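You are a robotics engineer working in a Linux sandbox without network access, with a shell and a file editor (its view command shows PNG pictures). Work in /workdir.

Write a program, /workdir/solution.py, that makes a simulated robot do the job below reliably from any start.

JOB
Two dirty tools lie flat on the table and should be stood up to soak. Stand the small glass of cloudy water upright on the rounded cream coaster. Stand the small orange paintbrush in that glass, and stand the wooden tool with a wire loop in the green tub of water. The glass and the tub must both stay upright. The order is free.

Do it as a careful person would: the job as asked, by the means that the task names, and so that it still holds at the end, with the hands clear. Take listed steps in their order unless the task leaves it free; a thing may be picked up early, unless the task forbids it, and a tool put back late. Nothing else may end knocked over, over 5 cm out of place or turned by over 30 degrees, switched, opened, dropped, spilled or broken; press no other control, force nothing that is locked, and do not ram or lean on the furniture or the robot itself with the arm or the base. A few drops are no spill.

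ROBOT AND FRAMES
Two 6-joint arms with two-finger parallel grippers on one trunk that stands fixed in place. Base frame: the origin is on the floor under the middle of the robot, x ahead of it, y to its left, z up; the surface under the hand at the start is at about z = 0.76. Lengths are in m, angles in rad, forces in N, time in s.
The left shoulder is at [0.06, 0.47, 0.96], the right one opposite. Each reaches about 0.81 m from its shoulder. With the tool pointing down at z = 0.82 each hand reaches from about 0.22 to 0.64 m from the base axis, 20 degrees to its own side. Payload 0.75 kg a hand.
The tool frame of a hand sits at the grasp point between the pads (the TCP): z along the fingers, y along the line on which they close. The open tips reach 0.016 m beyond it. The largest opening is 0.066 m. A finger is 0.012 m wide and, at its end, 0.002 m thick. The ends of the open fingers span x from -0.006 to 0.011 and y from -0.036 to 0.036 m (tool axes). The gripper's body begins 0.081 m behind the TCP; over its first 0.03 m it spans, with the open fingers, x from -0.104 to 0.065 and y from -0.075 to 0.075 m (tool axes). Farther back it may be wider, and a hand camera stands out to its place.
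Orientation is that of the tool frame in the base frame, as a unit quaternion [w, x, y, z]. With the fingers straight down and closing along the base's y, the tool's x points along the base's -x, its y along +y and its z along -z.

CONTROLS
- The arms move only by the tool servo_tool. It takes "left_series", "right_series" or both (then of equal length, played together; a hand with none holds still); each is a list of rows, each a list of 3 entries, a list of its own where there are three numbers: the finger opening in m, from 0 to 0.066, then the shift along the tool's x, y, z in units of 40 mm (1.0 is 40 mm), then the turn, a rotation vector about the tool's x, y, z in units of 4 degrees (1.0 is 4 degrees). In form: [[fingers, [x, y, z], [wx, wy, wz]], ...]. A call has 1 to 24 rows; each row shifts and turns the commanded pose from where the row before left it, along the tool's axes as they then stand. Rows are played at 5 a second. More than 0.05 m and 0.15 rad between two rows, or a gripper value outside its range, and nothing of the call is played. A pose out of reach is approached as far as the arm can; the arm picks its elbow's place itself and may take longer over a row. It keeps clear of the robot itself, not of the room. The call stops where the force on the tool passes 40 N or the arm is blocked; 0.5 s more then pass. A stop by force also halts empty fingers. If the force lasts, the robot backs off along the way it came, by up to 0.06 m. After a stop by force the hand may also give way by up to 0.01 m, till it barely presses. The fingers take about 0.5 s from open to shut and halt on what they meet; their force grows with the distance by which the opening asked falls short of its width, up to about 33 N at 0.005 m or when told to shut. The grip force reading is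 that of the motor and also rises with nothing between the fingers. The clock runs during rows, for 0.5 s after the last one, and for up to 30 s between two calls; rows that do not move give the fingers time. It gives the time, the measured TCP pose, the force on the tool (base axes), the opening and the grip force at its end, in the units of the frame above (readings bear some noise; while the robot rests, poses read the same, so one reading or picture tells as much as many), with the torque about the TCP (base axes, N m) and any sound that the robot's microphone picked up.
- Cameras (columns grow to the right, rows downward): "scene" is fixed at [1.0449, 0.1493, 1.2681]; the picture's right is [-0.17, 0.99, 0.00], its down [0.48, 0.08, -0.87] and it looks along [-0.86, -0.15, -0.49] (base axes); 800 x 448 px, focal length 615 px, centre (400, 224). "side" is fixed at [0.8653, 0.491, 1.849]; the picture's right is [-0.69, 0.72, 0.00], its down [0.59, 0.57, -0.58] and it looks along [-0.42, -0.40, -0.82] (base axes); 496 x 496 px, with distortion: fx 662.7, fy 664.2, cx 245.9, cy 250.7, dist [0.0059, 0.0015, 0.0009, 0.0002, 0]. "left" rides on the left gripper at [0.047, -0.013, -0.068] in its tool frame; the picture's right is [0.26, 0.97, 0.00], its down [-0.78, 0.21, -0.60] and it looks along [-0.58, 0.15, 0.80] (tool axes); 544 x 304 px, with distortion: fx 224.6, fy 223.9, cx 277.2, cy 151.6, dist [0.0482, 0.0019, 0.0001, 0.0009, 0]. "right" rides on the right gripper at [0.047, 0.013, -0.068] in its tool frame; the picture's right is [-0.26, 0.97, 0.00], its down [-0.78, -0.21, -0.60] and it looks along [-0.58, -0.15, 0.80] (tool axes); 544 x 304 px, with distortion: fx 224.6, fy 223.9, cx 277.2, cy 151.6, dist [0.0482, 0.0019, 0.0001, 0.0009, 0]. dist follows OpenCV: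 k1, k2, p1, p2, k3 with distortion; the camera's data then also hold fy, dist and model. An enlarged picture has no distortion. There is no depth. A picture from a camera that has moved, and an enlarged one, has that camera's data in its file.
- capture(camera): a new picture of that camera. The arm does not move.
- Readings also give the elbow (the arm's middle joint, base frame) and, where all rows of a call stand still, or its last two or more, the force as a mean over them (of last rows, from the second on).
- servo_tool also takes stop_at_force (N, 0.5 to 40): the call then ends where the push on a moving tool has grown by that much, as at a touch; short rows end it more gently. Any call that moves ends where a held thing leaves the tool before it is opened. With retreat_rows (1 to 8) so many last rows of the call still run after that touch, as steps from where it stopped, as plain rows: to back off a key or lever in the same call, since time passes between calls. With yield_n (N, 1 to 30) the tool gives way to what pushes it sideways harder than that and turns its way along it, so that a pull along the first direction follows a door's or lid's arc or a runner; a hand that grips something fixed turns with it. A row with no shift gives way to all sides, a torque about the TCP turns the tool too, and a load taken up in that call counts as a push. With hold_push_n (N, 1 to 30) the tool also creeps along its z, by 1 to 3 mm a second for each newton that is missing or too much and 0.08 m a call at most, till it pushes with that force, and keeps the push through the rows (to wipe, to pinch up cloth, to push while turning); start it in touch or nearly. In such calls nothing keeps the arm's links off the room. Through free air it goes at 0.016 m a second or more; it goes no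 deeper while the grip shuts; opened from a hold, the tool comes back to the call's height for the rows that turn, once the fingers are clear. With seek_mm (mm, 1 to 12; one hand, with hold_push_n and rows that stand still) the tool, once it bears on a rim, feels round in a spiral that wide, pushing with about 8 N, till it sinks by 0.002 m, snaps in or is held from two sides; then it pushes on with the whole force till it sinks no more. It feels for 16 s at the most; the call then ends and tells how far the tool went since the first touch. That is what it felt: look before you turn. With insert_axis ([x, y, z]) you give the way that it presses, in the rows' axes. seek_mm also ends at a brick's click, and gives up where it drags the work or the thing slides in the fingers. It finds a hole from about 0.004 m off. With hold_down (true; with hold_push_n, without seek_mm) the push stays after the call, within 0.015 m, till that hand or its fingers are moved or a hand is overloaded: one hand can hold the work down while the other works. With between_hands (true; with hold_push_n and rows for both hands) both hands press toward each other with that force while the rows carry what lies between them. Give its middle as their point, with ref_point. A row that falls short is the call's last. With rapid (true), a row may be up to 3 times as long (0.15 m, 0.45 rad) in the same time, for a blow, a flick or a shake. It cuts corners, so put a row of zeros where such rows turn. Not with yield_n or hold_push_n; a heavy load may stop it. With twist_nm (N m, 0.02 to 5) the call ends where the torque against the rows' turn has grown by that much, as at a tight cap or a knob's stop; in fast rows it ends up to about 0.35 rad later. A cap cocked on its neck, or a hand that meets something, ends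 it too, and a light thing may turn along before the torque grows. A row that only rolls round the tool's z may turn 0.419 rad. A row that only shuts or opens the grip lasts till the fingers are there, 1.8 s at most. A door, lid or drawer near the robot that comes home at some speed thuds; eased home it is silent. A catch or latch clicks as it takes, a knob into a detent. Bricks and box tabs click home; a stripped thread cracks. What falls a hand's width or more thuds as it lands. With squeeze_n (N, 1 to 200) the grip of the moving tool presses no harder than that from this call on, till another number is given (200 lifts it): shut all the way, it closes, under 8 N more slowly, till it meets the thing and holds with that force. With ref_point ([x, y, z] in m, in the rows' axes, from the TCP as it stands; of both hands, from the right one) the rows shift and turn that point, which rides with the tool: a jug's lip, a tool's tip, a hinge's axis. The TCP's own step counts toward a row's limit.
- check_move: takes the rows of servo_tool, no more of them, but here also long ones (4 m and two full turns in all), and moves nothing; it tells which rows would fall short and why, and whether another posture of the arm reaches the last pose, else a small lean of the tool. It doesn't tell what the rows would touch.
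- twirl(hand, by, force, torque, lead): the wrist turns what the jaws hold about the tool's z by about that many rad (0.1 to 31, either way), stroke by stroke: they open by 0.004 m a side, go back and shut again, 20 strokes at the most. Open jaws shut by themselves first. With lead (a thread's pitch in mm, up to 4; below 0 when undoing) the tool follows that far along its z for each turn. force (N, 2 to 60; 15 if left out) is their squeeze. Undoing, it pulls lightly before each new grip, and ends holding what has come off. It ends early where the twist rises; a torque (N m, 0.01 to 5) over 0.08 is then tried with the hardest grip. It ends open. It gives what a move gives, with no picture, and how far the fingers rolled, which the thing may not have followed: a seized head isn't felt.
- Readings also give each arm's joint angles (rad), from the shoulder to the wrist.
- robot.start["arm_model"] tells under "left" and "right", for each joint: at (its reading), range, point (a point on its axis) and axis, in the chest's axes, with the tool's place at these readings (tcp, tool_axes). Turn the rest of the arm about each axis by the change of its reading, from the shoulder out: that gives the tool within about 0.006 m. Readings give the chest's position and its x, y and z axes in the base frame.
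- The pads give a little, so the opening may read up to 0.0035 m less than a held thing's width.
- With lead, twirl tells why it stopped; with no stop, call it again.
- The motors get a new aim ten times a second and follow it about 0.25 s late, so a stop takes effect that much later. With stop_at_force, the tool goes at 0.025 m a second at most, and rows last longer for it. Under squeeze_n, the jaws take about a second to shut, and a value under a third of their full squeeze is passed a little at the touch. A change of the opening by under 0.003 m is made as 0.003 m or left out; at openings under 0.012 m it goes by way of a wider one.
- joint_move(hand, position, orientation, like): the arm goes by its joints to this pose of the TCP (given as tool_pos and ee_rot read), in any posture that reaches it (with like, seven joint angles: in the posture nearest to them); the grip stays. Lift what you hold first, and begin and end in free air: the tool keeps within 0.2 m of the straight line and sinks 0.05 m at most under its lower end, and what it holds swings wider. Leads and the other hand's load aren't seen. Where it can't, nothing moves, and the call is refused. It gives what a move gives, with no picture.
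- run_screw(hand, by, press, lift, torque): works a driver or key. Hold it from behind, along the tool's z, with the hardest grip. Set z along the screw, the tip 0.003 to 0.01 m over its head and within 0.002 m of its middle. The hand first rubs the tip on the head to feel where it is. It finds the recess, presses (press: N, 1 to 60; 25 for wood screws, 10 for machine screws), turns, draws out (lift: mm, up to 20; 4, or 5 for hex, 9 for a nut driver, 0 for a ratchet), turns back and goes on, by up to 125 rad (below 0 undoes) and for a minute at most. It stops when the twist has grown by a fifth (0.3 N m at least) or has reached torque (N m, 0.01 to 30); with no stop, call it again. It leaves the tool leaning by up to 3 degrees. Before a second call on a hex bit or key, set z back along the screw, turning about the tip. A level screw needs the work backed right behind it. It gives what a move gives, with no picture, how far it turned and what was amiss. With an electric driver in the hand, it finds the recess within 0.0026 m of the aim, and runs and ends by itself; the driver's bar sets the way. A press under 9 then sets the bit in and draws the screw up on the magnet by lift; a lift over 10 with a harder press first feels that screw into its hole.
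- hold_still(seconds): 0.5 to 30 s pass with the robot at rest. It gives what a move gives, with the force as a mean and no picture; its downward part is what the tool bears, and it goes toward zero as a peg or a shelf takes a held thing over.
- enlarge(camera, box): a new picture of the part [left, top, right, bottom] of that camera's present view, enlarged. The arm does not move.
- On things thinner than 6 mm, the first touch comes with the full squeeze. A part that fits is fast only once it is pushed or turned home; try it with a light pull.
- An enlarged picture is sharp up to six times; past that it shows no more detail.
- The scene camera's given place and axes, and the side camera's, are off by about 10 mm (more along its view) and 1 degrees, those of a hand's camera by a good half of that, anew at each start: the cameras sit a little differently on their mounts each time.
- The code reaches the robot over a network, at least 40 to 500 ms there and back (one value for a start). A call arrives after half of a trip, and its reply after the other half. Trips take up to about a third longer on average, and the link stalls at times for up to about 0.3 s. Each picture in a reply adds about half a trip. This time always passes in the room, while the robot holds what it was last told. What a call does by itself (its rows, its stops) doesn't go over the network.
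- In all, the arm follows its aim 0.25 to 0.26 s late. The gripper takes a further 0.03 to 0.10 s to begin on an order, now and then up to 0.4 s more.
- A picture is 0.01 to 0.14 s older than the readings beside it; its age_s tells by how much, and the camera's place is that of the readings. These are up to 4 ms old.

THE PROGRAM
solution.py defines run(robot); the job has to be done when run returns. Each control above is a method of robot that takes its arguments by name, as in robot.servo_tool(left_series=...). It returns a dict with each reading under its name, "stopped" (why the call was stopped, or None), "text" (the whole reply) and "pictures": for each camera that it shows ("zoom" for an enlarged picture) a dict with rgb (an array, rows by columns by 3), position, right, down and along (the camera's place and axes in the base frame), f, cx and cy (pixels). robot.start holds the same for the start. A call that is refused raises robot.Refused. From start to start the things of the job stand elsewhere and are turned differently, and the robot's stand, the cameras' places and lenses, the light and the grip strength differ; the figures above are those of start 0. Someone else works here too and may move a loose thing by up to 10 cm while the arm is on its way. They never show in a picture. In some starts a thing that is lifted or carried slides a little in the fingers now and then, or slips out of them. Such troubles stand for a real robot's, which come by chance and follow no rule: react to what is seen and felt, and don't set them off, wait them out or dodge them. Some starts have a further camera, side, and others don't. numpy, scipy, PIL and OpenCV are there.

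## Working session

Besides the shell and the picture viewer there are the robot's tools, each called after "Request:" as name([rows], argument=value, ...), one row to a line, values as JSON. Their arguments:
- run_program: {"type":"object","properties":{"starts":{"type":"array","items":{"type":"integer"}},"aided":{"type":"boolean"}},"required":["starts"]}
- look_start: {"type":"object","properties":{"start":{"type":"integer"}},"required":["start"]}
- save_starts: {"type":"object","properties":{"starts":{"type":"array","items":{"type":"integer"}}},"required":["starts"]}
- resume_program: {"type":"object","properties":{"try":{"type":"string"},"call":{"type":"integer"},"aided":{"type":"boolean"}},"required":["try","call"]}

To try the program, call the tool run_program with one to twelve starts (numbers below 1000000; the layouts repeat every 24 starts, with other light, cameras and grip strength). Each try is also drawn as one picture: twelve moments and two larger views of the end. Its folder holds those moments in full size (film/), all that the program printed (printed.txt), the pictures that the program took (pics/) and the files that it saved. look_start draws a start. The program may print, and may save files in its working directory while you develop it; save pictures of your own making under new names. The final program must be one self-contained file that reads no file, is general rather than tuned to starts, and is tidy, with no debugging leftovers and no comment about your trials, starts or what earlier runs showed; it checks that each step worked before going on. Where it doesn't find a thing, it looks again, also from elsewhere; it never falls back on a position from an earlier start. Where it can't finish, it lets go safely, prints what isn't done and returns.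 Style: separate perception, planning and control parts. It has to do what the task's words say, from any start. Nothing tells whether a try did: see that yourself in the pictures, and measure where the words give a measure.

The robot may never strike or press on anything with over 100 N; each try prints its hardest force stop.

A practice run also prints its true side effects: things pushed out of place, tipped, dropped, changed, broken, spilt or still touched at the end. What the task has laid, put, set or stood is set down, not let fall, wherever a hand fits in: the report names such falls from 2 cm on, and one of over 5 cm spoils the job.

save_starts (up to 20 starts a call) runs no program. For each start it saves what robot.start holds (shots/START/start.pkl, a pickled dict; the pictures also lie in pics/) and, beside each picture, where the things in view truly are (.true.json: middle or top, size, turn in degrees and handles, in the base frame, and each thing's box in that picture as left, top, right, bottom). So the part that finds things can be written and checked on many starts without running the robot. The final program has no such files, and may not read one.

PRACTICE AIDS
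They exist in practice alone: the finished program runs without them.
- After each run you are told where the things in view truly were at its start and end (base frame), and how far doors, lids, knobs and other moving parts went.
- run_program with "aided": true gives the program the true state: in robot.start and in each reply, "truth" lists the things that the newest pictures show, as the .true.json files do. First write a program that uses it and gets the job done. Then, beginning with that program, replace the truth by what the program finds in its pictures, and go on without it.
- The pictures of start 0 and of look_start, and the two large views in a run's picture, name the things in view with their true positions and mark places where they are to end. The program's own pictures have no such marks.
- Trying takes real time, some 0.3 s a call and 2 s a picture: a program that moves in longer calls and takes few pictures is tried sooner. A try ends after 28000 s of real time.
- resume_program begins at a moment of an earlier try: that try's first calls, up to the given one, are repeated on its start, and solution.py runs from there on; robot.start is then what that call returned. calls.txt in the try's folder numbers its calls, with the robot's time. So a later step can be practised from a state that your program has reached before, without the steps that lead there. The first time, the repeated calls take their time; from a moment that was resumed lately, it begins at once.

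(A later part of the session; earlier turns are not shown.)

Request:
run_program(starts=[252,253,254,255,256,257,258,259,260,261,262,263])

```text
start 252: the program ran to its end; ended at 573 s after 463 calls; force stops 0; side effects: none; picture: runs/029_start252/film.png
truly, at the start (base frame, m): small glass middle [0.587, -0.118, 0.785], turned -62.0 degrees; round clay coaster middle [0.418, 0.069, 0.764], turned 150.0 degrees; small paintbrush middle [0.46, -0.045, 0.762], turned -81.0 degrees; wire loop tool middle [0.311, -0.036, 0.766], turned -163.0 degrees; clay reclaim tub middle [0.638, 0.101, 0.793], turned 91.0 degrees; clear plastic film middle [0.388, 0.201, 0.773], its own corners [[0.304, 0.271, 0.76], [0.291, 0.151, 0.76], [0.472, 0.131, 0.76], [0.486, 0.248, 0.76]], 99% lying open; clear parts tray middle [0.386, 0.195, 0.769], turned -90.0 degrees; instruction leaflet middle [0.377, 0.189, 0.76], its own corners [[0.288, 0.247, 0.76], [0.308, 0.109, 0.76], [0.466, 0.132, 0.76], [0.446, 0.27, 0.76]], 100% lying open; used paper towel middle [0.344, 0.397, 0.765], its own corners [[0.296, 0.427, 0.763], [0.342, 0.34, 0.765], [0.392, 0.366, 0.763], [0.347, 0.454, 0.764]], 100% lying open
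truly, at the end (base frame, m): small glass middle [0.42, 0.069, 0.793], turned -44.0 degrees; round clay coaster middle [0.418, 0.069, 0.764], turned 150.0 degrees; small paintbrush middle [0.429, 0.075, 0.81], turned -148.0 degrees; wire loop tool middle [0.657, 0.096, 0.813], turned 169.0 degrees; clay reclaim tub middle [0.638, 0.101, 0.793], turned 91.0 degrees; wheel head middle [0.408, 0.546, 0.841], turned -90.0 degrees; wheel speed dial middle [0.412, 0.481, 0.799], turned to 0.0 degrees (shut 0.0, open 180.0); used paper towel middle [0.335, 0.421, 0.77], its own corners [[0.29, 0.483, 0.769], [0.352, 0.345, 0.768], [0.379, 0.359, 0.771], [0.317, 0.497, 0.771]], 90% lying open; used paper towel middle [0.344, 0.397, 0.765], its own corners [[0.296, 0.427, 0.763], [0.342, 0.34, 0.765], [0.392, 0.366, 0.763], [0.347, 0.454, 0.764]], 100% lying open; splash pan middle [0.408, 0.546, 0.827], turned -79.0 degrees; cardboard box middle [0.426, 0.486, 0.801], turned -71.0 degrees; vase shaping guide middle [0.366, 0.467, 0.767], turned -90.0 degrees; bowl shaping guide middle [0.381, 0.481, 0.767], turned -90.0 degrees; mini pottery wheel middle [0.408, 0.546, 0.796], turned -79.0 degrees; smeared foil scrap middle [0.291, 0.529, 0.764], its own corners [[0.269, 0.557, 0.763], [0.275, 0.497, 0.763], [0.313, 0.501, 0.763], [0.307, 0.561, 0.763]], 100% lying open; clay comb middle [0.34, 0.544, 0.764], turned -90.0 degrees
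truly, parts that move: wheel speed dial turns from 0 (shut) to 180 (open) degrees: 0 at the start, 0 to 0 on the way, 0 at the end; tea light carton lid turns from 0 (shut) to 170 (open) degrees: -0 at the start, -0 to -0 on the way, -0 at the end
Trying again: the left arm stopped: stopped in row 12 (left hand): the held thing left the tool; the commanded pose is now the measured one.

start 253: the program ran to its end; ended at 431 s after 383 calls; force stops 0; side effects: none; picture: runs/029_start253/film.png
truly, at the start (base frame, m): small glass middle [0.493, -0.026, 0.785], turned 134.0 degrees; round clay coaster middle [0.316, 0.063, 0.764], turned -4.0 degrees; small paintbrush middle [0.475, -0.177, 0.762], turned -45.0 degrees; wire loop tool middle [0.366, -0.044, 0.766], turned -150.0 degrees; clay reclaim tub middle [0.543, 0.098, 0.793], turned -140.0 degrees; clear plastic film middle [0.338, 0.251, 0.773], its own corners [[0.254, 0.321, 0.76], [0.241, 0.201, 0.76], [0.422, 0.181, 0.76], [0.436, 0.298, 0.76]], 99% lying open; clear parts tray middle [0.336, 0.245, 0.769], turned -90.0 degrees; instruction leaflet middle [0.327, 0.239, 0.76], its own corners [[0.238, 0.297, 0.76], [0.258, 0.159, 0.76], [0.416, 0.182, 0.76], [0.396, 0.32, 0.76]], 100% lying open; lid middle [0.622, 0.259, 0.88], turned -96.0 degrees; vitamin bottle middle [0.622, 0.259, 0.823], turned -96.0 degrees; used paper towel middle [0.294, 0.447, 0.765], its own corners [[0.246, 0.478, 0.763], [0.291, 0.39, 0.765], [0.342, 0.416, 0.763], [0.297, 0.504, 0.764]], 100% lying open; clay mould tube middle [0.471, 0.445, 0.784], turned -90.0 degrees; used paper towel middle [0.284, 0.471, 0.77], its own corners [[0.239, 0.533, 0.769], [0.302, 0.395, 0.768], [0.329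, 0.409, 0.771], [0.266, 0.547, 0.771]], 90% lying open
truly, at the end (base frame, m): small glass middle [0.317, 0.061, 0.793], turned 137.0 degrees; round clay coaster middle [0.316, 0.063, 0.764], turned -4.0 degrees; small paintbrush middle [0.312, 0.071, 0.81], turned -58.0 degrees; wire loop tool middle [0.562, 0.104, 0.814], turned -159.0 degrees; clay reclaim tub middle [0.543, 0.098, 0.793], turned -140.0 degrees; wheel speed dial middle [0.362, 0.531, 0.799], turned to 0.0 degrees (shut 0.0, open 180.0); used paper towel middle [0.294, 0.447, 0.765], its own corners [[0.246, 0.478, 0.763], [0.291, 0.39, 0.765], [0.342, 0.416, 0.763], [0.297, 0.504, 0.764]], 100% lying open; wheel head middle [0.358, 0.596, 0.841], turned -90.0 degrees; used paper towel middle [0.284, 0.471, 0.77], its own corners [[0.239, 0.533, 0.769], [0.302, 0.395, 0.768], [0.329, 0.409, 0.771], [0.266, 0.547, 0.771]], 90% lying open; cardboard box middle [0.376, 0.536, 0.801], turned -71.0 degrees; clear plastic film middle [0.338, 0.251, 0.773], its own corners [[0.254, 0.321, 0.76], [0.241, 0.201, 0.76], [0.422, 0.181, 0.76], [0.436, 0.298, 0.76]], 99% lying open; clay mould tube middle [0.471, 0.445, 0.784], turned -90.0 degrees; splash pan middle [0.358, 0.596, 0.827], turned -79.0 degrees; vase shaping guide middle [0.316, 0.517, 0.767], turned -90.0 degrees; clear parts tray middle [0.336, 0.245, 0.769], turned -90.0 degrees; bowl shaping guide middle [0.331, 0.532, 0.767], turned -90.0 degrees
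truly, parts that move: wheel speed dial turns from 0 (shut) to 180 (open) degrees: 0 at the start, 0 to 0 on the way, 0 at the end; wheel spindle turns from 0 (shut) to 360 (open) degrees: -0 at the start, -0 to -0 on the way, -0 at the end; tea light carton lid turns from 0 (shut) to 170 (open) degrees: -0 at the start, -0 to -0 on the way, -0 at the end

start 254: the program ran to its end; ended at 425 s after 327 calls; force stops 0; side effects: none; picture: runs/029_start254/film.png
truly, at the start (base frame, m): small glass middle [0.544, -0.002, 0.785], turned -2.0 degrees; round clay coaster middle [0.308, 0.146, 0.764], turned 154.0 degrees; small paintbrush middle [0.526, -0.121, 0.762], turned 34.0 degrees; wire loop tool middle [0.291, -0.072, 0.766], turned 155.0 degrees; clay reclaim tub middle [0.482, 0.166, 0.793], turned -24.0 degrees; clear plastic film middle [0.338, 0.301, 0.773], its own corners [[0.254, 0.371, 0.76], [0.241, 0.251, 0.76], [0.422, 0.231, 0.76], [0.436, 0.348, 0.76]], 99% lying open; clear parts tray middle [0.336, 0.295, 0.769], turned -90.0 degrees; instruction leaflet middle [0.327, 0.289, 0.76], its own corners [[0.238, 0.347, 0.76], [0.258, 0.209, 0.76], [0.416, 0.232, 0.76], [0.396, 0.37, 0.76]], 100% lying open; lid middle [0.622, 0.309, 0.88], turned -96.0 degrees; vitamin bottle middle [0.622, 0.309, 0.823], turned -96.0 degrees
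truly, at the end (base frame, m): small glass middle [0.312, 0.143, 0.793], turned 43.0 degrees; round clay coaster middle [0.308, 0.146, 0.764], turned 154.0 degrees; small paintbrush middle [0.311, 0.153, 0.81], turned -81.0 degrees; wire loop tool middle [0.496, 0.181, 0.814], turned -128.0 degrees; clay reclaim tub middle [0.482, 0.166, 0.793], turned -24.0 degrees; clear plastic film middle [0.338, 0.301, 0.773], its own corners [[0.254, 0.371, 0.76], [0.241, 0.251, 0.76], [0.422, 0.231, 0.76], [0.436, 0.348, 0.76]], 99% lying open; clear parts tray middle [0.336, 0.295, 0.769], turned -90.0 degrees; instruction leaflet middle [0.327, 0.289, 0.76], its own corners [[0.238, 0.347, 0.76], [0.258, 0.209, 0.76], [0.416, 0.232, 0.76], [0.396, 0.37, 0.76]], 100% lying open; used paper towel middle [0.294, 0.497, 0.765], its own corners [[0.246, 0.528, 0.763], [0.291, 0.44, 0.765], [0.342, 0.466, 0.763], [0.297, 0.554, 0.764]], 100% lying open; used paper towel middle [0.284, 0.521, 0.77], its own corners [[0.239, 0.583, 0.769], [0.302, 0.445, 0.768], [0.329, 0.459, 0.771], [0.266, 0.597, 0.771]], 90% lying open; wheel speed dial middle [0.362, 0.581, 0.799], turned to 0.0 degrees (shut 0.0, open 180.0); lid middle [0.622, 0.309, 0.88], turned -96.0 degrees; cardboard box middle [0.376, 0.586, 0.801], turned -71.0 degrees; wheel head middle [0.358, 0.646, 0.841], turned -90.0 degrees; vase shaping guide middle [0.316, 0.567, 0.767], turned -90.0 degrees; splash pan middle [0.358, 0.646, 0.827], turned -79.0 degrees
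truly, parts that move: wheel speed dial turns from 0 (shut) to 180 (open) degrees: 0 at the start, 0 to 0 on the way, 0 at the end; tea light carton lid turns from 0 (shut) to 170 (open) degrees: -0 at the start, -0 to -0 on the way, -0 at the end

start 255: the program ran to its end; ended at 406 s after 391 calls; force stops 0; side effects: none; picture: runs/029_start255/film.png
truly, at the start (base frame, m): small glass middle [0.53, 0.002, 0.785], turned -121.0 degrees; round clay coaster middle [0.297, -0.087, 0.764], turned 25.0 degrees; small paintbrush middle [0.593, -0.126, 0.762], turned 28.0 degrees; wire loop tool middle [0.454, -0.149, 0.766], turned -9.0 degrees; clay reclaim tub middle [0.563, 0.171, 0.793], turned 84.0 degrees; clear plastic film middle [0.388, 0.201, 0.773], its own corners [[0.304, 0.271, 0.76], [0.291, 0.151, 0.76], [0.472, 0.131, 0.76], [0.486, 0.248, 0.76]], 99% lying open; clear parts tray middle [0.386, 0.195, 0.769], turned -90.0 degrees; instruction leaflet middle [0.377, 0.189, 0.76], its own corners [[0.288, 0.247, 0.76], [0.308, 0.109, 0.76], [0.466, 0.132, 0.76], [0.446, 0.27, 0.76]], 100% lying open; used paper towel middle [0.344, 0.397, 0.765], its own corners [[0.296, 0.427, 0.763], [0.342, 0.34, 0.765], [0.392, 0.366, 0.763], [0.347, 0.454, 0.764]], 100% lying open; lid middle [0.672, 0.209, 0.88], turned -96.0 degrees; used paper towel middle [0.335, 0.421, 0.77], its own corners [[0.29, 0.483, 0.769], [0.352, 0.345, 0.768], [0.379, 0.359, 0.771], [0.317, 0.497, 0.771]], 90% lying open; clay mould tube middle [0.521, 0.395, 0.784], turned -90.0 degrees; vitamin bottle middle [0.672, 0.209, 0.823], turned -96.0 degrees; vase shaping guide middle [0.366, 0.467, 0.767], turned -90.0 degrees; wheel speed dial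 middle [0.412, 0.481, 0.799], turned to 0.0 degrees (shut 0.0, open 180.0); cardboard box middle [0.426, 0.486, 0.801], turned -71.0 degrees
truly, at the end (base frame, m): small glass middle [0.298, -0.087, 0.793], turned -152.0 degrees; round clay coaster middle [0.297, -0.087, 0.764], turned 25.0 degrees; small paintbrush middle [0.288, -0.082, 0.81], turned -24.0 degrees; wire loop tool middle [0.576, 0.157, 0.813], turned 128.0 degrees; clay reclaim tub middle [0.563, 0.171, 0.793], turned 84.0 degrees; wheel head middle [0.408, 0.546, 0.841], turned -90.0 degrees; wheel spindle middle [0.408, 0.546, 0.832], turned to -0.0 degrees (shut 0.0, open 360.0); wheel speed dial middle [0.412, 0.481, 0.799], turned to 0.0 degrees (shut 0.0, open 180.0); used paper towel middle [0.335, 0.421, 0.77], its own corners [[0.29, 0.483, 0.769], [0.352, 0.345, 0.768], [0.379, 0.359, 0.771], [0.317, 0.497, 0.771]], 90% lying open; splash pan middle [0.408, 0.546, 0.827], turned -79.0 degrees; used paper towel middle [0.344, 0.397, 0.765], its own corners [[0.296, 0.427, 0.763], [0.342, 0.34, 0.765], [0.392, 0.366, 0.763], [0.347, 0.454, 0.764]], 100% lying open; cardboard box middle [0.426, 0.486, 0.801], turned -71.0 degrees; vase shaping guide middle [0.366, 0.467, 0.767], turned -90.0 degrees; bowl shaping guide middle [0.381, 0.481, 0.767], turned -90.0 degrees; mini pottery wheel middle [0.408, 0.546, 0.796], turned -79.0 degrees; smeared foil scrap middle [0.291, 0.529, 0.764], its own corners [[0.269, 0.557, 0.763], [0.275, 0.497, 0.763], [0.313, 0.501, 0.763], [0.307, 0.561, 0.763]], 100% lying open
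truly, parts that move: wheel speed dial turns from 0 (shut) to 180 (open) degrees: 0 at the start, 0 to 0 on the way, 0 at the end; wheel spindle turns from 0 (shut) to 360 (open) degrees: -0 at the start, -0 to -0 on the way, -0 at the end

start 256: the program ran to its end; ended at 328 s after 312 calls; force stops 0; side effects: none; picture: runs/029_start256/film.png
truly, at the start (base frame, m): small glass middle [0.556, 0.051, 0.785], turned 86.0 degrees; round clay coaster middle [0.345, -0.04, 0.764], turned 39.0 degrees; small paintbrush middle [0.43, -0.002, 0.762], turned 79.0 degrees; wire loop tool middle [0.233, 0.003, 0.766], turned 117.0 degrees; clay reclaim tub middle [0.497, 0.156, 0.793], turned -68.0 degrees; clear plastic film middle [0.338, 0.251, 0.773], its own corners [[0.254, 0.321, 0.76], [0.241, 0.201, 0.76], [0.422, 0.181, 0.76], [0.436, 0.298, 0.76]], 99% lying open; clear parts tray middle [0.336, 0.245, 0.769], turned -90.0 degrees; instruction leaflet middle [0.327, 0.239, 0.76], its own corners [[0.238, 0.297, 0.76], [0.258, 0.159, 0.76], [0.416, 0.182, 0.76], [0.396, 0.32, 0.76]], 100% lying open; lid middle [0.622, 0.259, 0.88], turned -96.0 degrees; used paper towel middle [0.294, 0.447, 0.765], its own corners [[0.246, 0.478, 0.763], [0.291, 0.39, 0.765], [0.342, 0.416, 0.763], [0.297, 0.504, 0.764]], 100% lying open; vitamin bottle middle [0.622, 0.259, 0.823], turned -96.0 degrees
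truly, at the end (base frame, m): small glass middle [0.346, -0.042, 0.793], turned 86.0 degrees; round clay coaster middle [0.345, -0.04, 0.764], turned 39.0 degrees; small paintbrush middle [0.338, -0.035, 0.81], turned -46.0 degrees; wire loop tool middle [0.495, 0.135, 0.815], turned 87.0 degrees; clay reclaim tub middle [0.497, 0.156, 0.793], turned -68.0 degrees; wheel head middle [0.358, 0.596, 0.841], turned -90.0 degrees; wheel speed dial middle [0.362, 0.531, 0.799], turned to 0.0 degrees (shut 0.0, open 180.0); used paper towel middle [0.294, 0.447, 0.765], its own corners [[0.246, 0.478, 0.763], [0.291, 0.39, 0.765], [0.342, 0.416, 0.763], [0.297, 0.504, 0.764]], 100% lying open; used paper towel middle [0.284, 0.471, 0.77], its own corners [[0.239, 0.533, 0.769], [0.302, 0.395, 0.768], [0.329, 0.409, 0.771], [0.266, 0.547, 0.771]], 90% lying open; cardboard box middle [0.376, 0.536, 0.801], turned -71.0 degrees; splash pan middle [0.358, 0.596, 0.827], turned -79.0 degrees; clay mould tube middle [0.471, 0.445, 0.784], turned -90.0 degrees; clear plastic film middle [0.338, 0.251, 0.773], its own corners [[0.254, 0.321, 0.76], [0.241, 0.201, 0.76], [0.422, 0.181, 0.76], [0.436, 0.298, 0.76]], 99% lying open; vase shaping guide middle [0.316, 0.517, 0.767], turned -90.0 degrees; bowl shaping guide middle [0.331, 0.532, 0.767], turned -90.0 degrees; clear parts tray middle [0.336, 0.245, 0.769], turned -90.0 degrees
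truly, parts that move: wheel speed dial turns from 0 (shut) to 180 (open) degrees: 0 at the start, 0 to 0 on the way, 0 at the end

start 257: the program ran to its end; ended at 513 s after 439 calls; force stops 0; side effects: none; picture: runs/029_start257/film.png
truly, at the start (base frame, m): small glass middle [0.622, -0.121, 0.785], turned -141.0 degrees; round clay coaster middle [0.329, -0.055, 0.764], turned -112.0 degrees; small paintbrush middle [0.517, -0.132, 0.762], turned -115.0 degrees; wire loop tool middle [0.514, -0.261, 0.766], turned -86.0 degrees; clay reclaim tub middle [0.557, 0.116, 0.793], turned 65.0 degrees; clear plastic film middle [0.388, 0.101, 0.773], its own corners [[0.304, 0.171, 0.76], [0.291, 0.051, 0.76], [0.472, 0.031, 0.76], [0.486, 0.148, 0.76]], 99% lying open; clear parts tray middle [0.386, 0.095, 0.769], turned -90.0 degrees; instruction leaflet middle [0.377, 0.089, 0.76], its own corners [[0.288, 0.147, 0.76], [0.308, 0.009, 0.76], [0.466, 0.032, 0.76], [0.446, 0.17, 0.76]], 100% lying open; used paper towel middle [0.344, 0.297, 0.765], its own corners [[0.296, 0.328, 0.763], [0.341, 0.24, 0.765], [0.392, 0.266, 0.763], [0.347, 0.354, 0.764]], 100% lying open; used paper towel middle [0.334, 0.321, 0.77], its own corners [[0.289, 0.383, 0.769], [0.352, 0.245, 0.768], [0.379, 0.259, 0.771], [0.316, 0.397, 0.771]], 90% lying open; lid middle [0.672, 0.109, 0.88], turned -96.0 degrees; clay mould tube middle [0.521, 0.295, 0.784], turned -90.0 degrees; wheel speed dial middle [0.412, 0.381, 0.799], turned to 0.0 degrees (shut 0.0, open 180.0); vase shaping guide middle [0.366, 0.367, 0.767], turned -90.0 degrees
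truly, at the end (base frame, m): small glass middle [0.331, -0.054, 0.793], turned -158.0 degrees; round clay coaster middle [0.329, -0.055, 0.764], turned -112.0 degrees; small paintbrush middle [0.327, -0.045, 0.81], turned -62.0 degrees; wire loop tool middle [0.563, 0.098, 0.813], turned 108.0 degrees; clay reclaim tub middle [0.557, 0.116, 0.793], turned 65.0 degrees; wheel head middle [0.408, 0.446, 0.841], turned -90.0 degrees; splash pan middle [0.408, 0.446, 0.827], turned -79.0 degrees; wheel speed dial middle [0.412, 0.381, 0.799], turned to 0.0 degrees (shut 0.0, open 180.0); mini pottery wheel middle [0.408, 0.446, 0.796], turned -79.0 degrees; cardboard box middle [0.426, 0.386, 0.801], turned -71.0 degrees; vase shaping guide middle [0.366, 0.367, 0.767], turned -90.0 degrees; bowl shaping guide middle [0.381, 0.382, 0.767], turned -90.0 degrees; used paper towel middle [0.334, 0.321, 0.77], its own corners [[0.289, 0.383, 0.769], [0.352, 0.245, 0.768], [0.379, 0.259, 0.771], [0.316, 0.397, 0.771]], 90% lying open; clay comb middle [0.34, 0.444, 0.764], turned -90.0 degrees; smeared foil scrap middle [0.291, 0.429, 0.764], its own corners [[0.269, 0.457, 0.763], [0.275, 0.397, 0.763], [0.313, 0.401, 0.763], [0.307, 0.461, 0.763]], 100% lying open; used paper towel middle [0.344, 0.297, 0.765], its own corners [[0.296, 0.328, 0.763], [0.341, 0.24, 0.765], [0.392, 0.266, 0.763], [0.347, 0.354, 0.764]], 100% lying open
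truly, parts that move: wheel speed dial turns from 0 (shut) to 180 (open) degrees: 0 at the start, 0 to 0 on the way, 0 at the end; wheel spindle turns from 0 (shut) to 360 (open) degrees: -0 at the start, -0 to -0 on the way, -0 at the end
Trying again: the left arm stopped: stopped in row 2 (left hand): the held thing left the tool; the commanded pose is now the measured one.

start 258: the program ran to its end; ended at 526 s after 384 calls; force stops 0; side effects: none; picture: runs/029_start258/film.png
truly, at the start (base frame, m): small glass middle [0.406, 0.049, 0.785], turned -42.0 degrees; round clay coaster middle [0.303, 0.032, 0.764], turned 85.0 degrees; small paintbrush middle [0.525, 0.023, 0.762], turned -151.0 degrees; wire loop tool middle [0.279, -0.045, 0.766], turned 169.0 degrees; clay reclaim tub middle [0.502, 0.168, 0.793], turned 132.0 degrees; clear plastic film middle [0.338, 0.251, 0.773], its own corners [[0.254, 0.321, 0.76], [0.241, 0.201, 0.76], [0.422, 0.181, 0.76], [0.436, 0.298, 0.76]], 99% lying open; clear parts tray middle [0.336, 0.245, 0.769], turned -90.0 degrees; instruction leaflet middle [0.327, 0.239, 0.76], its own corners [[0.238, 0.297, 0.76], [0.258, 0.159, 0.76], [0.416, 0.182, 0.76], [0.396, 0.32, 0.76]], 100% lying open; lid middle [0.622, 0.259, 0.88], turned -96.0 degrees; vitamin bottle middle [0.622, 0.259, 0.823], turned -96.0 degrees; clay mould tube middle [0.471, 0.445, 0.784], turned -90.0 degrees; used paper towel middle [0.294, 0.447, 0.765], its own corners [[0.246, 0.478, 0.763], [0.291, 0.39, 0.765], [0.342, 0.416, 0.763], [0.297, 0.504, 0.764]], 100% lying open; used paper towel middle [0.284, 0.471, 0.77], its own corners [[0.239, 0.533, 0.769], [0.302, 0.395, 0.768], [0.329, 0.409,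 0.771], [0.266, 0.547, 0.771]], 90% lying open; wheel speed dial middle [0.362, 0.531, 0.799], turned to 0.0 degrees (shut 0.0, open 180.0); clay press middle [0.488, 0.471, 0.788], turned -71.0 degrees; torn foil strip middle [0.544, 0.512, 0.832], turned -90.0 degrees
truly, at the end (base frame, m): small glass middle [0.307, 0.031, 0.793], turned -43.0 degrees; round clay coaster middle [0.303, 0.032, 0.764], turned 85.0 degrees; small paintbrush middle [0.315, 0.037, 0.81], turned -147.0 degrees; wire loop tool middle [0.52, 0.173, 0.813], turned -163.0 degrees; clay reclaim tub middle [0.502, 0.168, 0.793], turned 132.0 degrees; wheel speed dial middle [0.362, 0.531, 0.799], turned to 0.0 degrees (shut 0.0, open 180.0); wheel head middle [0.358, 0.596, 0.841], turned -90.0 degrees; used paper towel middle [0.294, 0.447, 0.765], its own corners [[0.246, 0.478, 0.763], [0.291, 0.39, 0.765], [0.342, 0.416, 0.763], [0.297, 0.504, 0.764]], 100% lying open; used paper towel middle [0.284, 0.471, 0.77], its own corners [[0.239, 0.533, 0.769], [0.302, 0.395, 0.768], [0.329, 0.409, 0.771], [0.266, 0.547, 0.771]], 90% lying open; cardboard box middle [0.376, 0.536, 0.801], turned -71.0 degrees; clear plastic film middle [0.338, 0.251, 0.773], its own corners [[0.254, 0.321, 0.76], [0.241, 0.201, 0.76], [0.422, 0.181, 0.76], [0.436, 0.298, 0.76]], 99% lying open; splash pan middle [0.358, 0.596, 0.827], turned -79.0 degrees; clay mould tube middle [0.471, 0.445, 0.784], turned -90.0 degrees; vase shaping guide middle [0.316, 0.517, 0.767], turned -90.0 degrees; clear parts tray middle [0.336, 0.245, 0.769], turned -90.0 degrees; bowl shaping guide middle [0.331, 0.532, 0.767], turned -90.0 degrees
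truly, parts that move: wheel speed dial turns from 0 (shut) to 180 (open) degrees: 0 at the start, 0 to 0 on the way, 0 at the end

start 259: the program ran to its end; ended at 323 s after 332 calls; force stops 0; side effects: none; picture: runs/029_start259/film.png
truly, at the start (base frame, m): small glass middle [0.443, 0.037, 0.785], turned 108.0 degrees; round clay coaster middle [0.34, 0.073, 0.764], turned 72.0 degrees; small paintbrush middle [0.498, -0.111, 0.762], turned 35.0 degrees; wire loop tool middle [0.366, -0.127, 0.766], turned -68.0 degrees; clay reclaim tub middle [0.551, 0.129, 0.793], turned 128.0 degrees; clear plastic film middle [0.338, 0.251, 0.773], its own corners [[0.254, 0.321, 0.76], [0.241, 0.201, 0.76], [0.422, 0.181, 0.76], [0.436, 0.298, 0.76]], 99% lying open; clear parts tray middle [0.336, 0.245, 0.769], turned -90.0 degrees; instruction leaflet middle [0.327, 0.239, 0.76], its own corners [[0.238, 0.297, 0.76], [0.258, 0.159, 0.76], [0.416, 0.182, 0.76], [0.396, 0.32, 0.76]], 100% lying open; lid middle [0.622, 0.259, 0.88], turned -96.0 degrees; used paper towel middle [0.294, 0.447, 0.765], its own corners [[0.246, 0.477, 0.763], [0.292, 0.39, 0.765], [0.342, 0.416, 0.763], [0.297, 0.504, 0.764]], 100% lying open; vitamin bottle middle [0.622, 0.259, 0.823], turned -96.0 degrees; used paper towel middle [0.285, 0.471, 0.77], its own corners [[0.24, 0.533, 0.769], [0.302, 0.395, 0.768], [0.329, 0.409, 0.771], [0.267, 0.547, 0.771]], 90% lying open; clay mould tube middle [0.471, 0.445, 0.784], turned -90.0 degrees; wheel speed dial middle [0.362, 0.531, 0.799], turned to 0.0 degrees (shut 0.0, open 180.0)
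truly, at the end (base frame, m): small glass middle [0.341, 0.073, 0.793], turned 109.0 degrees; round clay coaster middle [0.34, 0.073, 0.764], turned 72.0 degrees; small paintbrush middle [0.339, 0.083, 0.81], turned -72.0 degrees; wire loop tool middle [0.57, 0.129, 0.813], turned 179.0 degrees; clay reclaim tub middle [0.551, 0.129, 0.793], turned 128.0 degrees; wheel speed dial middle [0.362, 0.531, 0.799], turned to 0.0 degrees (shut 0.0, open 180.0); used paper towel middle [0.294, 0.447, 0.765], its own corners [[0.246, 0.477, 0.763], [0.292, 0.39, 0.765], [0.342, 0.416, 0.763], [0.297, 0.504, 0.764]], 100% lying open; wheel head middle [0.358, 0.596, 0.841], turned -90.0 degrees; used paper towel middle [0.285, 0.471, 0.77], its own corners [[0.24, 0.533, 0.769], [0.302, 0.395, 0.768], [0.329, 0.409, 0.771], [0.267, 0.547, 0.771]], 90% lying open; clear plastic film middle [0.338, 0.251, 0.773], its own corners [[0.254, 0.321, 0.76], [0.241, 0.201, 0.76], [0.422, 0.181, 0.76], [0.436, 0.298, 0.76]], 99% lying open; cardboard box middle [0.376, 0.536, 0.801], turned -71.0 degrees; clay mould tube middle [0.471, 0.445, 0.784], turned -90.0 degrees; splash pan middle [0.358, 0.596, 0.827], turned -79.0 degrees; clear parts tray middle [0.336, 0.245, 0.769], turned -90.0 degrees; vase shaping guide middle [0.316, 0.517, 0.767], turned -90.0 degrees; instruction leaflet middle [0.327, 0.239, 0.76], its own corners [[0.238, 0.297, 0.76], [0.258, 0.159, 0.76], [0.416, 0.182, 0.76], [0.396, 0.32, 0.76]], 100% lying open
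truly, parts that move: wheel speed dial turns from 0 (shut) to 180 (open) degrees: 0 at the start, 0 to 0 on the way, 0 at the end; tea light carton lid turns from 0 (shut) to 170 (open) degrees: -0 at the start, -0 to -0 on the way, -0 at the end

start 260: the program ran to its end; ended at 401 s after 405 calls; force stops 0; side effects: none; picture: runs/029_start260/film.png
truly, at the start (base frame, m): small glass middle [0.35, 0.091, 0.785], turned -22.0 degrees; round clay coaster middle [0.249, 0.062, 0.764], turned 42.0 degrees; small paintbrush middle [0.533, -0.068, 0.762], turned 179.0 degrees; wire loop tool middle [0.405, -0.107, 0.766], turned -19.0 degrees; clay reclaim tub middle [0.493, 0.085, 0.793], turned 165.0 degrees; clear plastic film middle [0.338, 0.301, 0.773], its own corners [[0.254, 0.371, 0.76], [0.241, 0.251, 0.76], [0.422, 0.231, 0.76], [0.436, 0.348, 0.76]], 99% lying open; clear parts tray middle [0.336, 0.295, 0.769], turned -90.0 degrees; instruction leaflet middle [0.327, 0.289, 0.76], its own corners [[0.238, 0.347, 0.76], [0.258, 0.209, 0.76], [0.416, 0.232, 0.76], [0.396, 0.37, 0.76]], 100% lying open; lid middle [0.622, 0.309, 0.88], turned -96.0 degrees; vitamin bottle middle [0.622, 0.309, 0.823], turned -96.0 degrees; used paper towel middle [0.294, 0.497, 0.765], its own corners [[0.246, 0.527, 0.763], [0.292, 0.44, 0.765], [0.342, 0.466, 0.763], [0.297, 0.554, 0.764]], 100% lying open; clay mould tube middle [0.471, 0.495, 0.784], turned -90.0 degrees; used paper towel middle [0.285, 0.521, 0.77], its own corners [[0.24, 0.583, 0.769], [0.302, 0.445, 0.768], [0.329, 0.459, 0.771], [0.267, 0.597, 0.771]], 90% lying open
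truly, at the end (base frame, m): small glass middle [0.25, 0.06, 0.793], turned -22.0 degrees; round clay coaster middle [0.249, 0.062, 0.764], turned 42.0 degrees; small paintbrush middle [0.247, 0.07, 0.81], turned -78.0 degrees; wire loop tool middle [0.51, 0.074, 0.813], turned 138.0 degrees; clay reclaim tub middle [0.493, 0.085, 0.793], turned 165.0 degrees; clear plastic film middle [0.338, 0.301, 0.773], its own corners [[0.254, 0.371, 0.76], [0.241, 0.251, 0.76], [0.422, 0.231, 0.76], [0.436, 0.348, 0.76]], 99% lying open; clear parts tray middle [0.336, 0.295, 0.769], turned -90.0 degrees; instruction leaflet middle [0.327, 0.289, 0.76], its own corners [[0.238, 0.347, 0.76], [0.258, 0.209, 0.76], [0.416, 0.232, 0.76], [0.396, 0.37, 0.76]], 100% lying open; used paper towel middle [0.294, 0.497, 0.765], its own corners [[0.246, 0.527, 0.763], [0.292, 0.44, 0.765], [0.342, 0.466, 0.763], [0.297, 0.554, 0.764]], 100% lying open; used paper towel middle [0.285, 0.521, 0.77], its own corners [[0.24, 0.583, 0.769], [0.302, 0.445, 0.768], [0.329, 0.459, 0.771], [0.267, 0.597, 0.771]], 90% lying open; wheel speed dial middle [0.362, 0.581, 0.799], turned to 0.0 degrees (shut 0.0, open 180.0); clay mould tube middle [0.471, 0.495, 0.784], turned -90.0 degrees; wheel head middle [0.358, 0.646, 0.841], turned -90.0 degrees; cardboard box middle [0.376, 0.586, 0.801], turned -71.0 degrees; vase shaping guide middle [0.316, 0.567, 0.767], turned -90.0 degrees; lid middle [0.622, 0.309, 0.88], turned -96.0 degrees
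truly, parts that move: wheel speed dial turns from 0 (shut) to 180 (open) degrees: 0 at the start, 0 to 0 on the way, 0 at the end; tea light carton lid turns from 0 (shut) to 170 (open) degrees: -0 at the start, -0 to -0 on the way, -0 at the end

start 261: the program ran to its end; ended at 476 s after 396 calls; force stops 0; side effects: none; picture: runs/029_start261/film.png
truly, at the start (base frame, m): small glass middle [0.567, -0.096, 0.785], turned -133.0 degrees; round clay coaster middle [0.306, 0.066, 0.764], turned 93.0 degrees; small paintbrush middle [0.436, -0.059, 0.762], turned 50.0 degrees; wire loop tool middle [0.338, -0.174, 0.766], turned 129.0 degrees; clay reclaim tub middle [0.552, 0.15, 0.793], turned 120.0 degrees; clear plastic film middle [0.388, 0.201, 0.773], its own corners [[0.304, 0.271, 0.76], [0.291, 0.151, 0.76], [0.472, 0.131, 0.76], [0.486, 0.248, 0.76]], 99% lying open; clear parts tray middle [0.386, 0.195, 0.769], turned -90.0 degrees; instruction leaflet middle [0.377, 0.189, 0.76], its own corners [[0.288, 0.247, 0.76], [0.308, 0.109, 0.76], [0.466, 0.132, 0.76], [0.446, 0.27, 0.76]], 100% lying open; used paper towel middle [0.344, 0.397, 0.765], its own corners [[0.296, 0.427, 0.763], [0.342, 0.34, 0.765], [0.392, 0.366, 0.763], [0.347, 0.454, 0.764]], 100% lying open; lid middle [0.672, 0.209, 0.88], turned -96.0 degrees; used paper towel middle [0.335, 0.421, 0.77], its own corners [[0.29, 0.483, 0.769], [0.352, 0.345, 0.768], [0.379, 0.359, 0.771], [0.317, 0.497, 0.771]], 90% lying open; vitamin bottle middle [0.672, 0.209, 0.823], turned -96.0 degrees; wheel speed dial middle [0.412, 0.481, 0.799], turned to 0.0 degrees (shut 0.0, open 180.0); vase shaping guide middle [0.366, 0.467, 0.767], turned -90.0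 degrees
truly, at the end (base frame, m): small glass middle [0.308, 0.063, 0.793], turned -133.0 degrees; round clay coaster middle [0.306, 0.066, 0.764], turned 93.0 degrees; small paintbrush middle [0.302, 0.072, 0.81], turned -58.0 degrees; wire loop tool middle [0.553, 0.129, 0.814], turned 88.0 degrees; clay reclaim tub middle [0.552, 0.15, 0.793], turned 120.0 degrees; wheel head middle [0.408, 0.546, 0.841], turned -90.0 degrees; wheel speed dial middle [0.412, 0.481, 0.799], turned to 0.0 degrees (shut 0.0, open 180.0); used paper towel middle [0.335, 0.421, 0.77], its own corners [[0.29, 0.483, 0.769], [0.352, 0.345, 0.768], [0.379, 0.359, 0.771], [0.317, 0.497, 0.771]], 90% lying open; splash pan middle [0.408, 0.546, 0.827], turned -79.0 degrees; used paper towel middle [0.344, 0.397, 0.765], its own corners [[0.296, 0.427, 0.763], [0.342, 0.34, 0.765], [0.392, 0.366, 0.763], [0.347, 0.454, 0.764]], 100% lying open; cardboard box middle [0.426, 0.486, 0.801], turned -71.0 degrees; vase shaping guide middle [0.366, 0.467, 0.767], turned -90.0 degrees; bowl shaping guide middle [0.381, 0.481, 0.767], turned -90.0 degrees; mini pottery wheel middle [0.408, 0.546, 0.796], turned -79.0 degrees; smeared foil scrap middle [0.291, 0.529, 0.764], its own corners [[0.269, 0.557, 0.763], [0.275, 0.497, 0.763], [0.313, 0.501, 0.763], [0.307, 0.561, 0.763]], 100% lying open; clay comb middle [0.34, 0.544, 0.764], turned -90.0 degrees
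truly, parts that move: wheel speed dial turns from 0 (shut) to 180 (open) degrees: 0 at the start, 0 to 0 on the way, 0 at the end

start 262: the program ran to its end; ended at 1307 s after 937 calls; force stops 0; side effects: brush on the floor; brush was dropped, not set down; picture: runs/029_start262/film.png
truly, at the start (base frame, m): small glass middle [0.588, 0.046, 0.785], turned -90.0 degrees; round clay coaster middle [0.25, -0.044, 0.764], turned -165.0 degrees; small paintbrush middle [0.465, -0.051, 0.762], turned -22.0 degrees; wire loop tool middle [0.343, -0.116, 0.766], turned 99.0 degrees; clay reclaim tub middle [0.493, 0.099, 0.793], turned -58.0 degrees; clear plastic film middle [0.338, 0.251, 0.773], its own corners [[0.254, 0.321, 0.76], [0.241, 0.201, 0.76], [0.422, 0.181, 0.76], [0.436, 0.298, 0.76]], 99% lying open; clear parts tray middle [0.336, 0.245, 0.769], turned -90.0 degrees; instruction leaflet middle [0.327, 0.239, 0.76], its own corners [[0.238, 0.297, 0.76], [0.258, 0.159, 0.76], [0.416, 0.182, 0.76], [0.396, 0.32, 0.76]], 100% lying open; lid middle [0.622, 0.259, 0.88], turned -96.0 degrees
truly, at the end (base frame, m): small glass middle [0.255, -0.045, 0.793], turned -67.0 degrees; round clay coaster middle [0.25, -0.044, 0.764], turned -164.0 degrees; small paintbrush middle [0.168, -0.076, 0.002], turned 104.0 degrees; wire loop tool middle [0.487, 0.081, 0.813], turned 62.0 degrees; clay reclaim tub middle [0.493, 0.099, 0.793], turned -58.0 degrees; wheel speed dial middle [0.362, 0.531, 0.799], turned to 0.0 degrees (shut 0.0, open 180.0); used paper towel middle [0.294, 0.447, 0.765], its own corners [[0.246, 0.477, 0.763], [0.292, 0.39, 0.765], [0.342, 0.416, 0.763], [0.297, 0.504, 0.764]], 100% lying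 open; wheel head middle [0.358, 0.596, 0.841], turned -90.0 degrees; used paper towel middle [0.285, 0.471, 0.77], its own corners [[0.24, 0.533, 0.769], [0.302, 0.395, 0.768], [0.329, 0.409, 0.771], [0.267, 0.547, 0.771]], 90% lying open; cardboard box middle [0.376, 0.536, 0.801], turned -71.0 degrees; wheel spindle middle [0.358, 0.596, 0.832], turned to -0.0 degrees (shut 0.0, open 360.0); clear plastic film middle [0.338, 0.251, 0.773], its own corners [[0.254, 0.321, 0.76], [0.241, 0.201, 0.76], [0.422, 0.181, 0.76], [0.436, 0.298, 0.76]], 99% lying open; splash pan middle [0.358, 0.596, 0.827], turned -79.0 degrees; vase shaping guide middle [0.316, 0.517, 0.767], turned -90.0 degrees; clear parts tray middle [0.336, 0.245, 0.769], turned -90.0 degrees; bowl shaping guide middle [0.331, 0.531, 0.767], turned -90.0 degrees
truly, parts that move: wheel speed dial turns from 0 (shut) to 180 (open) degrees: 0 at the start, 0 to 0 on the way, 0 at the end; wheel spindle turns from 0 (shut) to 360 (open) degrees: -0 at the start, -0 to -0 on the way, -0 at the end; tea light carton lid turns from 0 (shut) to 170 (open) degrees: -0 at the start, -0 to -0 on the way, -0 at the end
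Trying again: the paintbrush is not where it was.
Trying again: the right arm stopped: stopped in row 19 (right hand): the held thing left the tool; the commanded pose is now the measured one.
Trying again: the right arm stopped: stopped in row 16 (right hand): the held thing left the tool; the commanded pose is now the measured one.
Not done: the paintbrush was not seen standing on or in the glass.

start 263: the program ran to its end; ended at 411 s after 389 calls; force stops 0; side effects: none; picture: runs/029_start263/film.png
truly, at the start (base frame, m): small glass middle [0.544, 0.0, 0.785], turned -138.0 degrees; round clay coaster middle [0.31, 0.074, 0.764], turned 47.0 degrees; small paintbrush middle [0.586, -0.164, 0.762], turned 99.0 degrees; wire loop tool middle [0.326, -0.159, 0.766], turned -174.0 degrees; clay reclaim tub middle [0.586, 0.095, 0.793], turned 8.0 degrees; clear plastic film middle [0.388, 0.201, 0.773], its own corners [[0.304, 0.271, 0.76], [0.291, 0.151, 0.76], [0.472, 0.131, 0.76], [0.486, 0.248, 0.76]], 99% lying open; clear parts tray middle [0.386, 0.195, 0.769], turned -90.0 degrees; instruction leaflet middle [0.377, 0.189, 0.76], its own corners [[0.288, 0.247, 0.76], [0.308, 0.109, 0.76], [0.466, 0.132, 0.76], [0.446, 0.27, 0.76]], 100% lying open; lid middle [0.672, 0.209, 0.88], turned -96.0 degrees; used paper towel middle [0.344, 0.397, 0.765], its own corners [[0.296, 0.427, 0.763], [0.342, 0.34, 0.765], [0.392, 0.366, 0.763], [0.347, 0.454, 0.764]], 100% lying open; used paper towel middle [0.335, 0.421, 0.77], its own corners [[0.29, 0.483, 0.769], [0.352, 0.345, 0.768], [0.379, 0.359, 0.771], [0.317, 0.497, 0.771]], 90% lying open; vitamin bottle middle [0.672, 0.209, 0.823], turned -96.0 degrees; wheel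 speed dial middle [0.412, 0.481, 0.799], turned to 0.0 degrees (shut 0.0, open 180.0); vase shaping guide middle [0.366, 0.467, 0.767], turned -90.0 degrees
truly, at the end (base frame, m): small glass middle [0.31, 0.073, 0.793], turned -137.0 degrees; round clay coaster middle [0.31, 0.074, 0.764], turned 47.0 degrees; small paintbrush middle [0.307, 0.082, 0.81], turned -60.0 degrees; wire loop tool middle [0.605, 0.098, 0.813], turned -172.0 degrees; clay reclaim tub middle [0.586, 0.095, 0.793], turned 8.0 degrees; wheel head middle [0.408, 0.546, 0.841], turned -90.0 degrees; wheel speed dial middle [0.412, 0.481, 0.799], turned to 0.0 degrees (shut 0.0, open 180.0); used paper towel middle [0.335, 0.421, 0.77], its own corners [[0.29, 0.483, 0.769], [0.352, 0.345, 0.768], [0.379, 0.359, 0.771], [0.317, 0.497, 0.771]], 90% lying open; used paper towel middle [0.344, 0.397, 0.765], its own corners [[0.296, 0.427, 0.763], [0.342, 0.34, 0.765], [0.392, 0.366, 0.763], [0.347, 0.454, 0.764]], 100% lying open; splash pan middle [0.408, 0.546, 0.827], turned -79.0 degrees; cardboard box middle [0.426, 0.486, 0.801], turned -71.0 degrees; vase shaping guide middle [0.366, 0.467, 0.767], turned -90.0 degrees; bowl shaping guide middle [0.381, 0.481, 0.767], turned -90.0 degrees; mini pottery wheel middle [0.408, 0.546, 0.796], turned -79.0 degrees; smeared foil scrap middle [0.291, 0.529, 0.764], its own corners [[0.269, 0.557, 0.763], [0.275, 0.497, 0.763], [0.313, 0.501, 0.763], [0.307, 0.561, 0.763]], 100% lying open; clay comb middle [0.34, 0.544, 0.764], turned -90.0 degrees
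truly, parts that move: wheel speed dial turns from 0 (shut) to 180 (open) degrees: 0 at the start, 0 to 0 on the way, 0 at the end
```

Request:
save_starts(starts=[262])

```text
shots/262: start.pkl, pics/000_scene.true.json, pics/000_right.true.json, pics/000_left.true.json, pics/000_side.true.json
```

View /workdir/runs/029_start262/film.png

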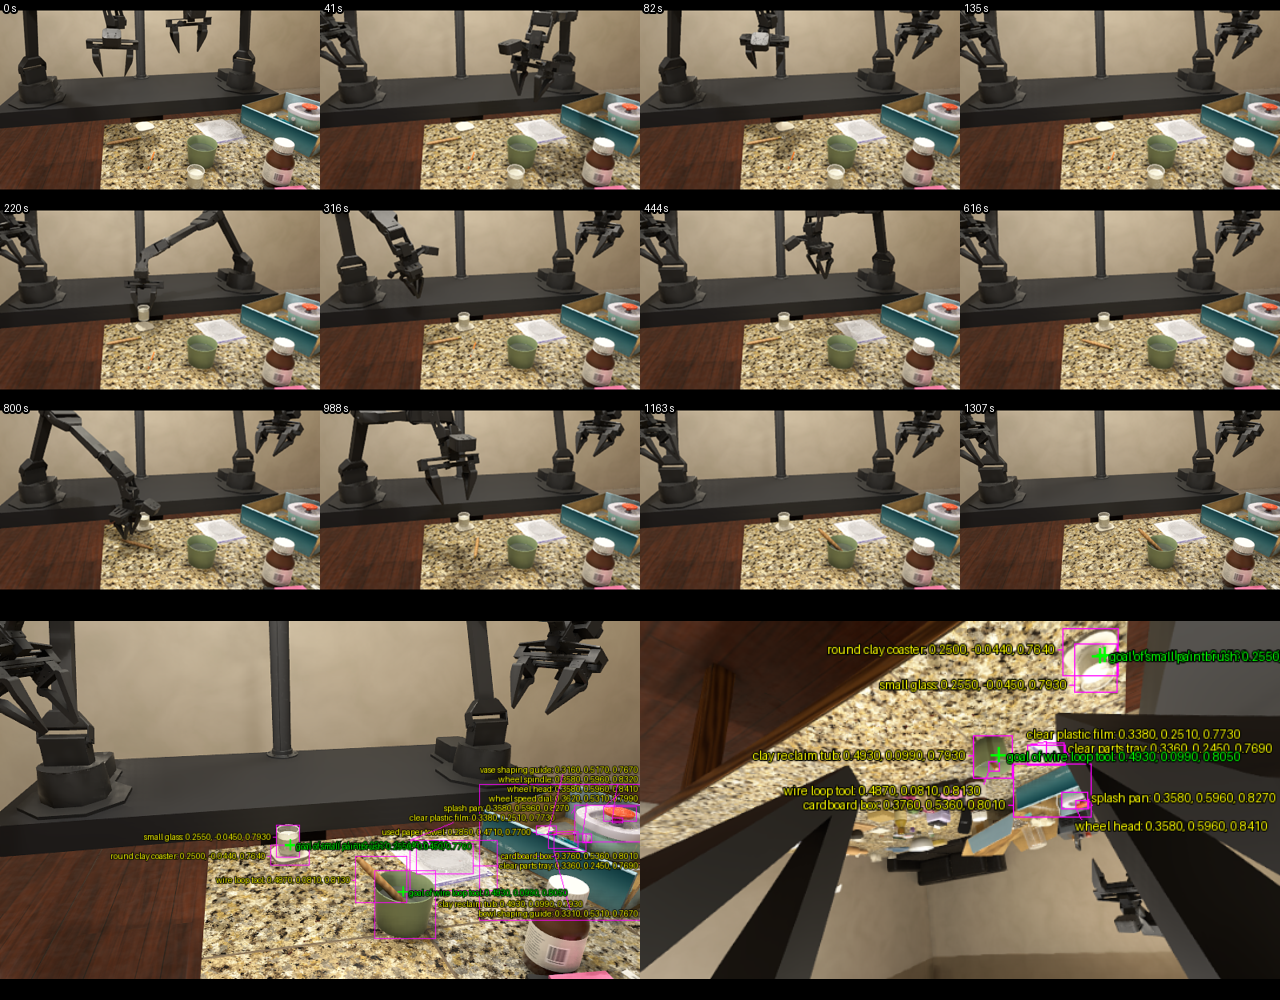

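```bash
cd /workdir/dev; export OMP_NUM_THREADS=1 OPENBLAS_NUM_THREADS=1; cat r4.py; python3 r4.py 029_start262 | head -40; cat s1.py
```

```text
from replay import *
rig,B,views=start_scene(sys.argv[1])
for i,(n,tm,looks) in enumerate(B[15:],15):
    out=[]
    for l in looks[-2:]:
        A=np.eye(3)*1e-6; y=np.zeros(3)
        for cam,g,j in l:
            P=rig.calibration.camera_pose(cam,told_pose(g[-1]),j); r=np.mean([[(w/2-t['cx'])/t['f'],(h/2-t['cy'])/t['f'],1] for t in g for h,w in [cv2.imread(t['path']).shape[:2]]],0)
            r=unit(P[:3,:3]@r); M=np.eye(3)-np.outer(r,r); A+=M; y+=M@P[:3,3]
        if len(l)>2: out.append(str(np.linalg.solve(A,y).round(3)))
    for s in SIDES:
        q=looks[0][0][2][s]; p=rig.calibration.tool_pose(s,q)
        if np.linalg.norm(p[:3,3]-HOMES[s][:3])>0.06:
            az=np.arctan2(-p[0,1],p[1,1]); out.append(s+fmt(np.r_[p[:3,3],az,np.arctan2(p[:3,2]@heading(az),-p[2,2])]))
    if len(looks)>1 or len(looks[0])>2: print(i,n,tm,len(looks),*out)
['scene', 'side', 'left', 'left', 'left', 'left', 'left', 'left', 'left', 'right', 'right', 'right', 'right', 'right', 'right']
15 102 167.4 1 [0.585 0.044 0.793] left(0.56 0.06 0.851  -45  25)
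16 108 173.2 1 [0.585 0.045 0.793] left(0.57 0.05 0.831  -45  25)
17 117 186.4 2 [0.589 0.044 0.822] [0.587 0.045 0.828] left(0.59 0.05 0.830  -45  25)
18 128 201.9 1 [ 0.309 -0.047  0.804] left(0.34 -0.05 0.835  -30  22)
19 135 213.4 1 [ 0.26  -0.045  0.81 ] left(0.25 -0.04 0.852  -15  24)
20 155 244.1 5 [ 0.341 -0.121  0.762] [ 0.46  -0.055  0.761]
21 178 271.7 1 [ 0.456 -0.05   0.763] right(0.43 -0.04 0.836  158  -8)
22 184 278.2 1 [ 0.456 -0.049  0.763] right(0.43 -0.04 0.799  157  -8)
23 193 294.0 5 [ 0.343 -0.117  0.766] [ 0.405 -0.039  0.762]
24 216 321.5 1 [ 0.399 -0.035  0.762] right(0.37 -0.02 0.836  158  -9)
25 222 328.0 1 [ 0.399 -0.035  0.763] right(0.38 -0.03 0.799  158  -8)
26 237 347.0 1 [ 0.398 -0.034  0.805] right(0.38 -0.03 0.818  158  -8)
27 247 368.5 6 [ 0.241 -0.041  0.896] [ 0.486 -0.011  0.775]
42 381 555.4 1 [ 0.343 -0.122  0.761] right(0.34 -0.16 0.839   98  -0)
43 387 561.9 1 [ 0.344 -0.123  0.76 ] right(0.34 -0.16 0.800   98   1)
44 404 582.8 1 [ 0.343 -0.124  0.797] right(0.35 -0.16 0.815   99  -0)
45 414 604.6 7 [ 0.241 -0.041  0.896] [ 0.489 -0.01   0.781]
60 552 794.0 1 [ 0.377 -0.082  0.761] right(0.35 -0.11 0.838   52   1)
61 558 800.3 1 [ 0.378 -0.082  0.76 ] right(0.35 -0.11 0.798   52   0)
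62 575 821.2 1 [ 0.375 -0.085  0.794] right(0.35 -0.11 0.813   53   0)
63 581 831.5 1 [ 0.404 -0.034  0.8  ] right(0.37 -0.02 0.818  -14   1)
64 602 864.9 6 [ 0.241 -0.042  0.896] [ 0.488 -0.012  0.78 ]
79 737 1054.3 1 [ 0.408 -0.023  0.76 ] left(0.36 -0.02 0.836  -15   8)
80 743 1060.7 1 [ 0.407 -0.022  0.759] left(0.37 -0.02 0.797  -17   8)
81 757 1078.5 1 [ 0.41  -0.026  0.8  ] left(0.37 -0.02 0.818  -16   8)
82 764 1090.1 1 [0.473 0.07  0.866] left(0.46 0.05 0.954   61 -46)
83 776 1105.5 2 [0.478 0.071 0.817] [ 0.461 -0.022  0.794] left(0.47 0.06 0.876   62 -49)
84 802 1136.8 7 [ 0.241 -0.041  0.895] [ 0.489 -0.011  0.78 ]
from lib import *
import re
for p in sorted(glob.glob('/workdir/runs/0[12]*/notes.txt')):
    txt=open(p).read()
    if 'left the tool' not in txt and 'is not in the' not in txt: continue
    try: D=loadrun(p.split('/')[-2])
    except Exception as e: continue
    kind=None
    for l in txt.splitlines():
        if '] MOVE ' in l: w=l.split('] ')[1].split(); kind={'glass':'small glass','paint':'small paintbrush','wire':'wire loop tool'}[w[1]]; side=w[2]
        if 'LET_GO' in l and ('left the tool' in l or 'is not in the' in l or 'hand): ' in l):
            n=int(l[1:].split()[0]); ev=[e for e in D['events'] if e[0]<=n]; e=ev[-1]; r=e[3]
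            pose=st_of(D,r,side)[0]; tr=[t for m,_,t in D['trace'] if t['name']==kind and m>n]; prev=[(m,t) for m,_,t in D['trace'] if t['name']==kind and m<n]
            end=np.array(tr[min(len(tr)-1,6)]['centre']); g=[x for x in ev if x[2].get(side+'_series') and x[2][side+'_series'][0][0]>0.001][-1]
            p0=st_of(D,ev[-2][3],side)[0]
            print(D['name'],kind[:11],'hand z %.0f'%(1e3*(pose[2,3]-0.76)),'moved',((pose[:3,3]-p0[:3,3])*1e3).round(0),'landed',((end-pose[:3,3])[:2]*1e3).round(0),'t since grip %.1f'%(r['time']-g[3]['time']),'w %.1f'%(r[side+'_gripper_width']*1e3),'F %.0f'%ev[-2][3][side+'_finger_force'],re.findall(r'row \d+',l),len(e[2].get(side+'_series',[])))
```

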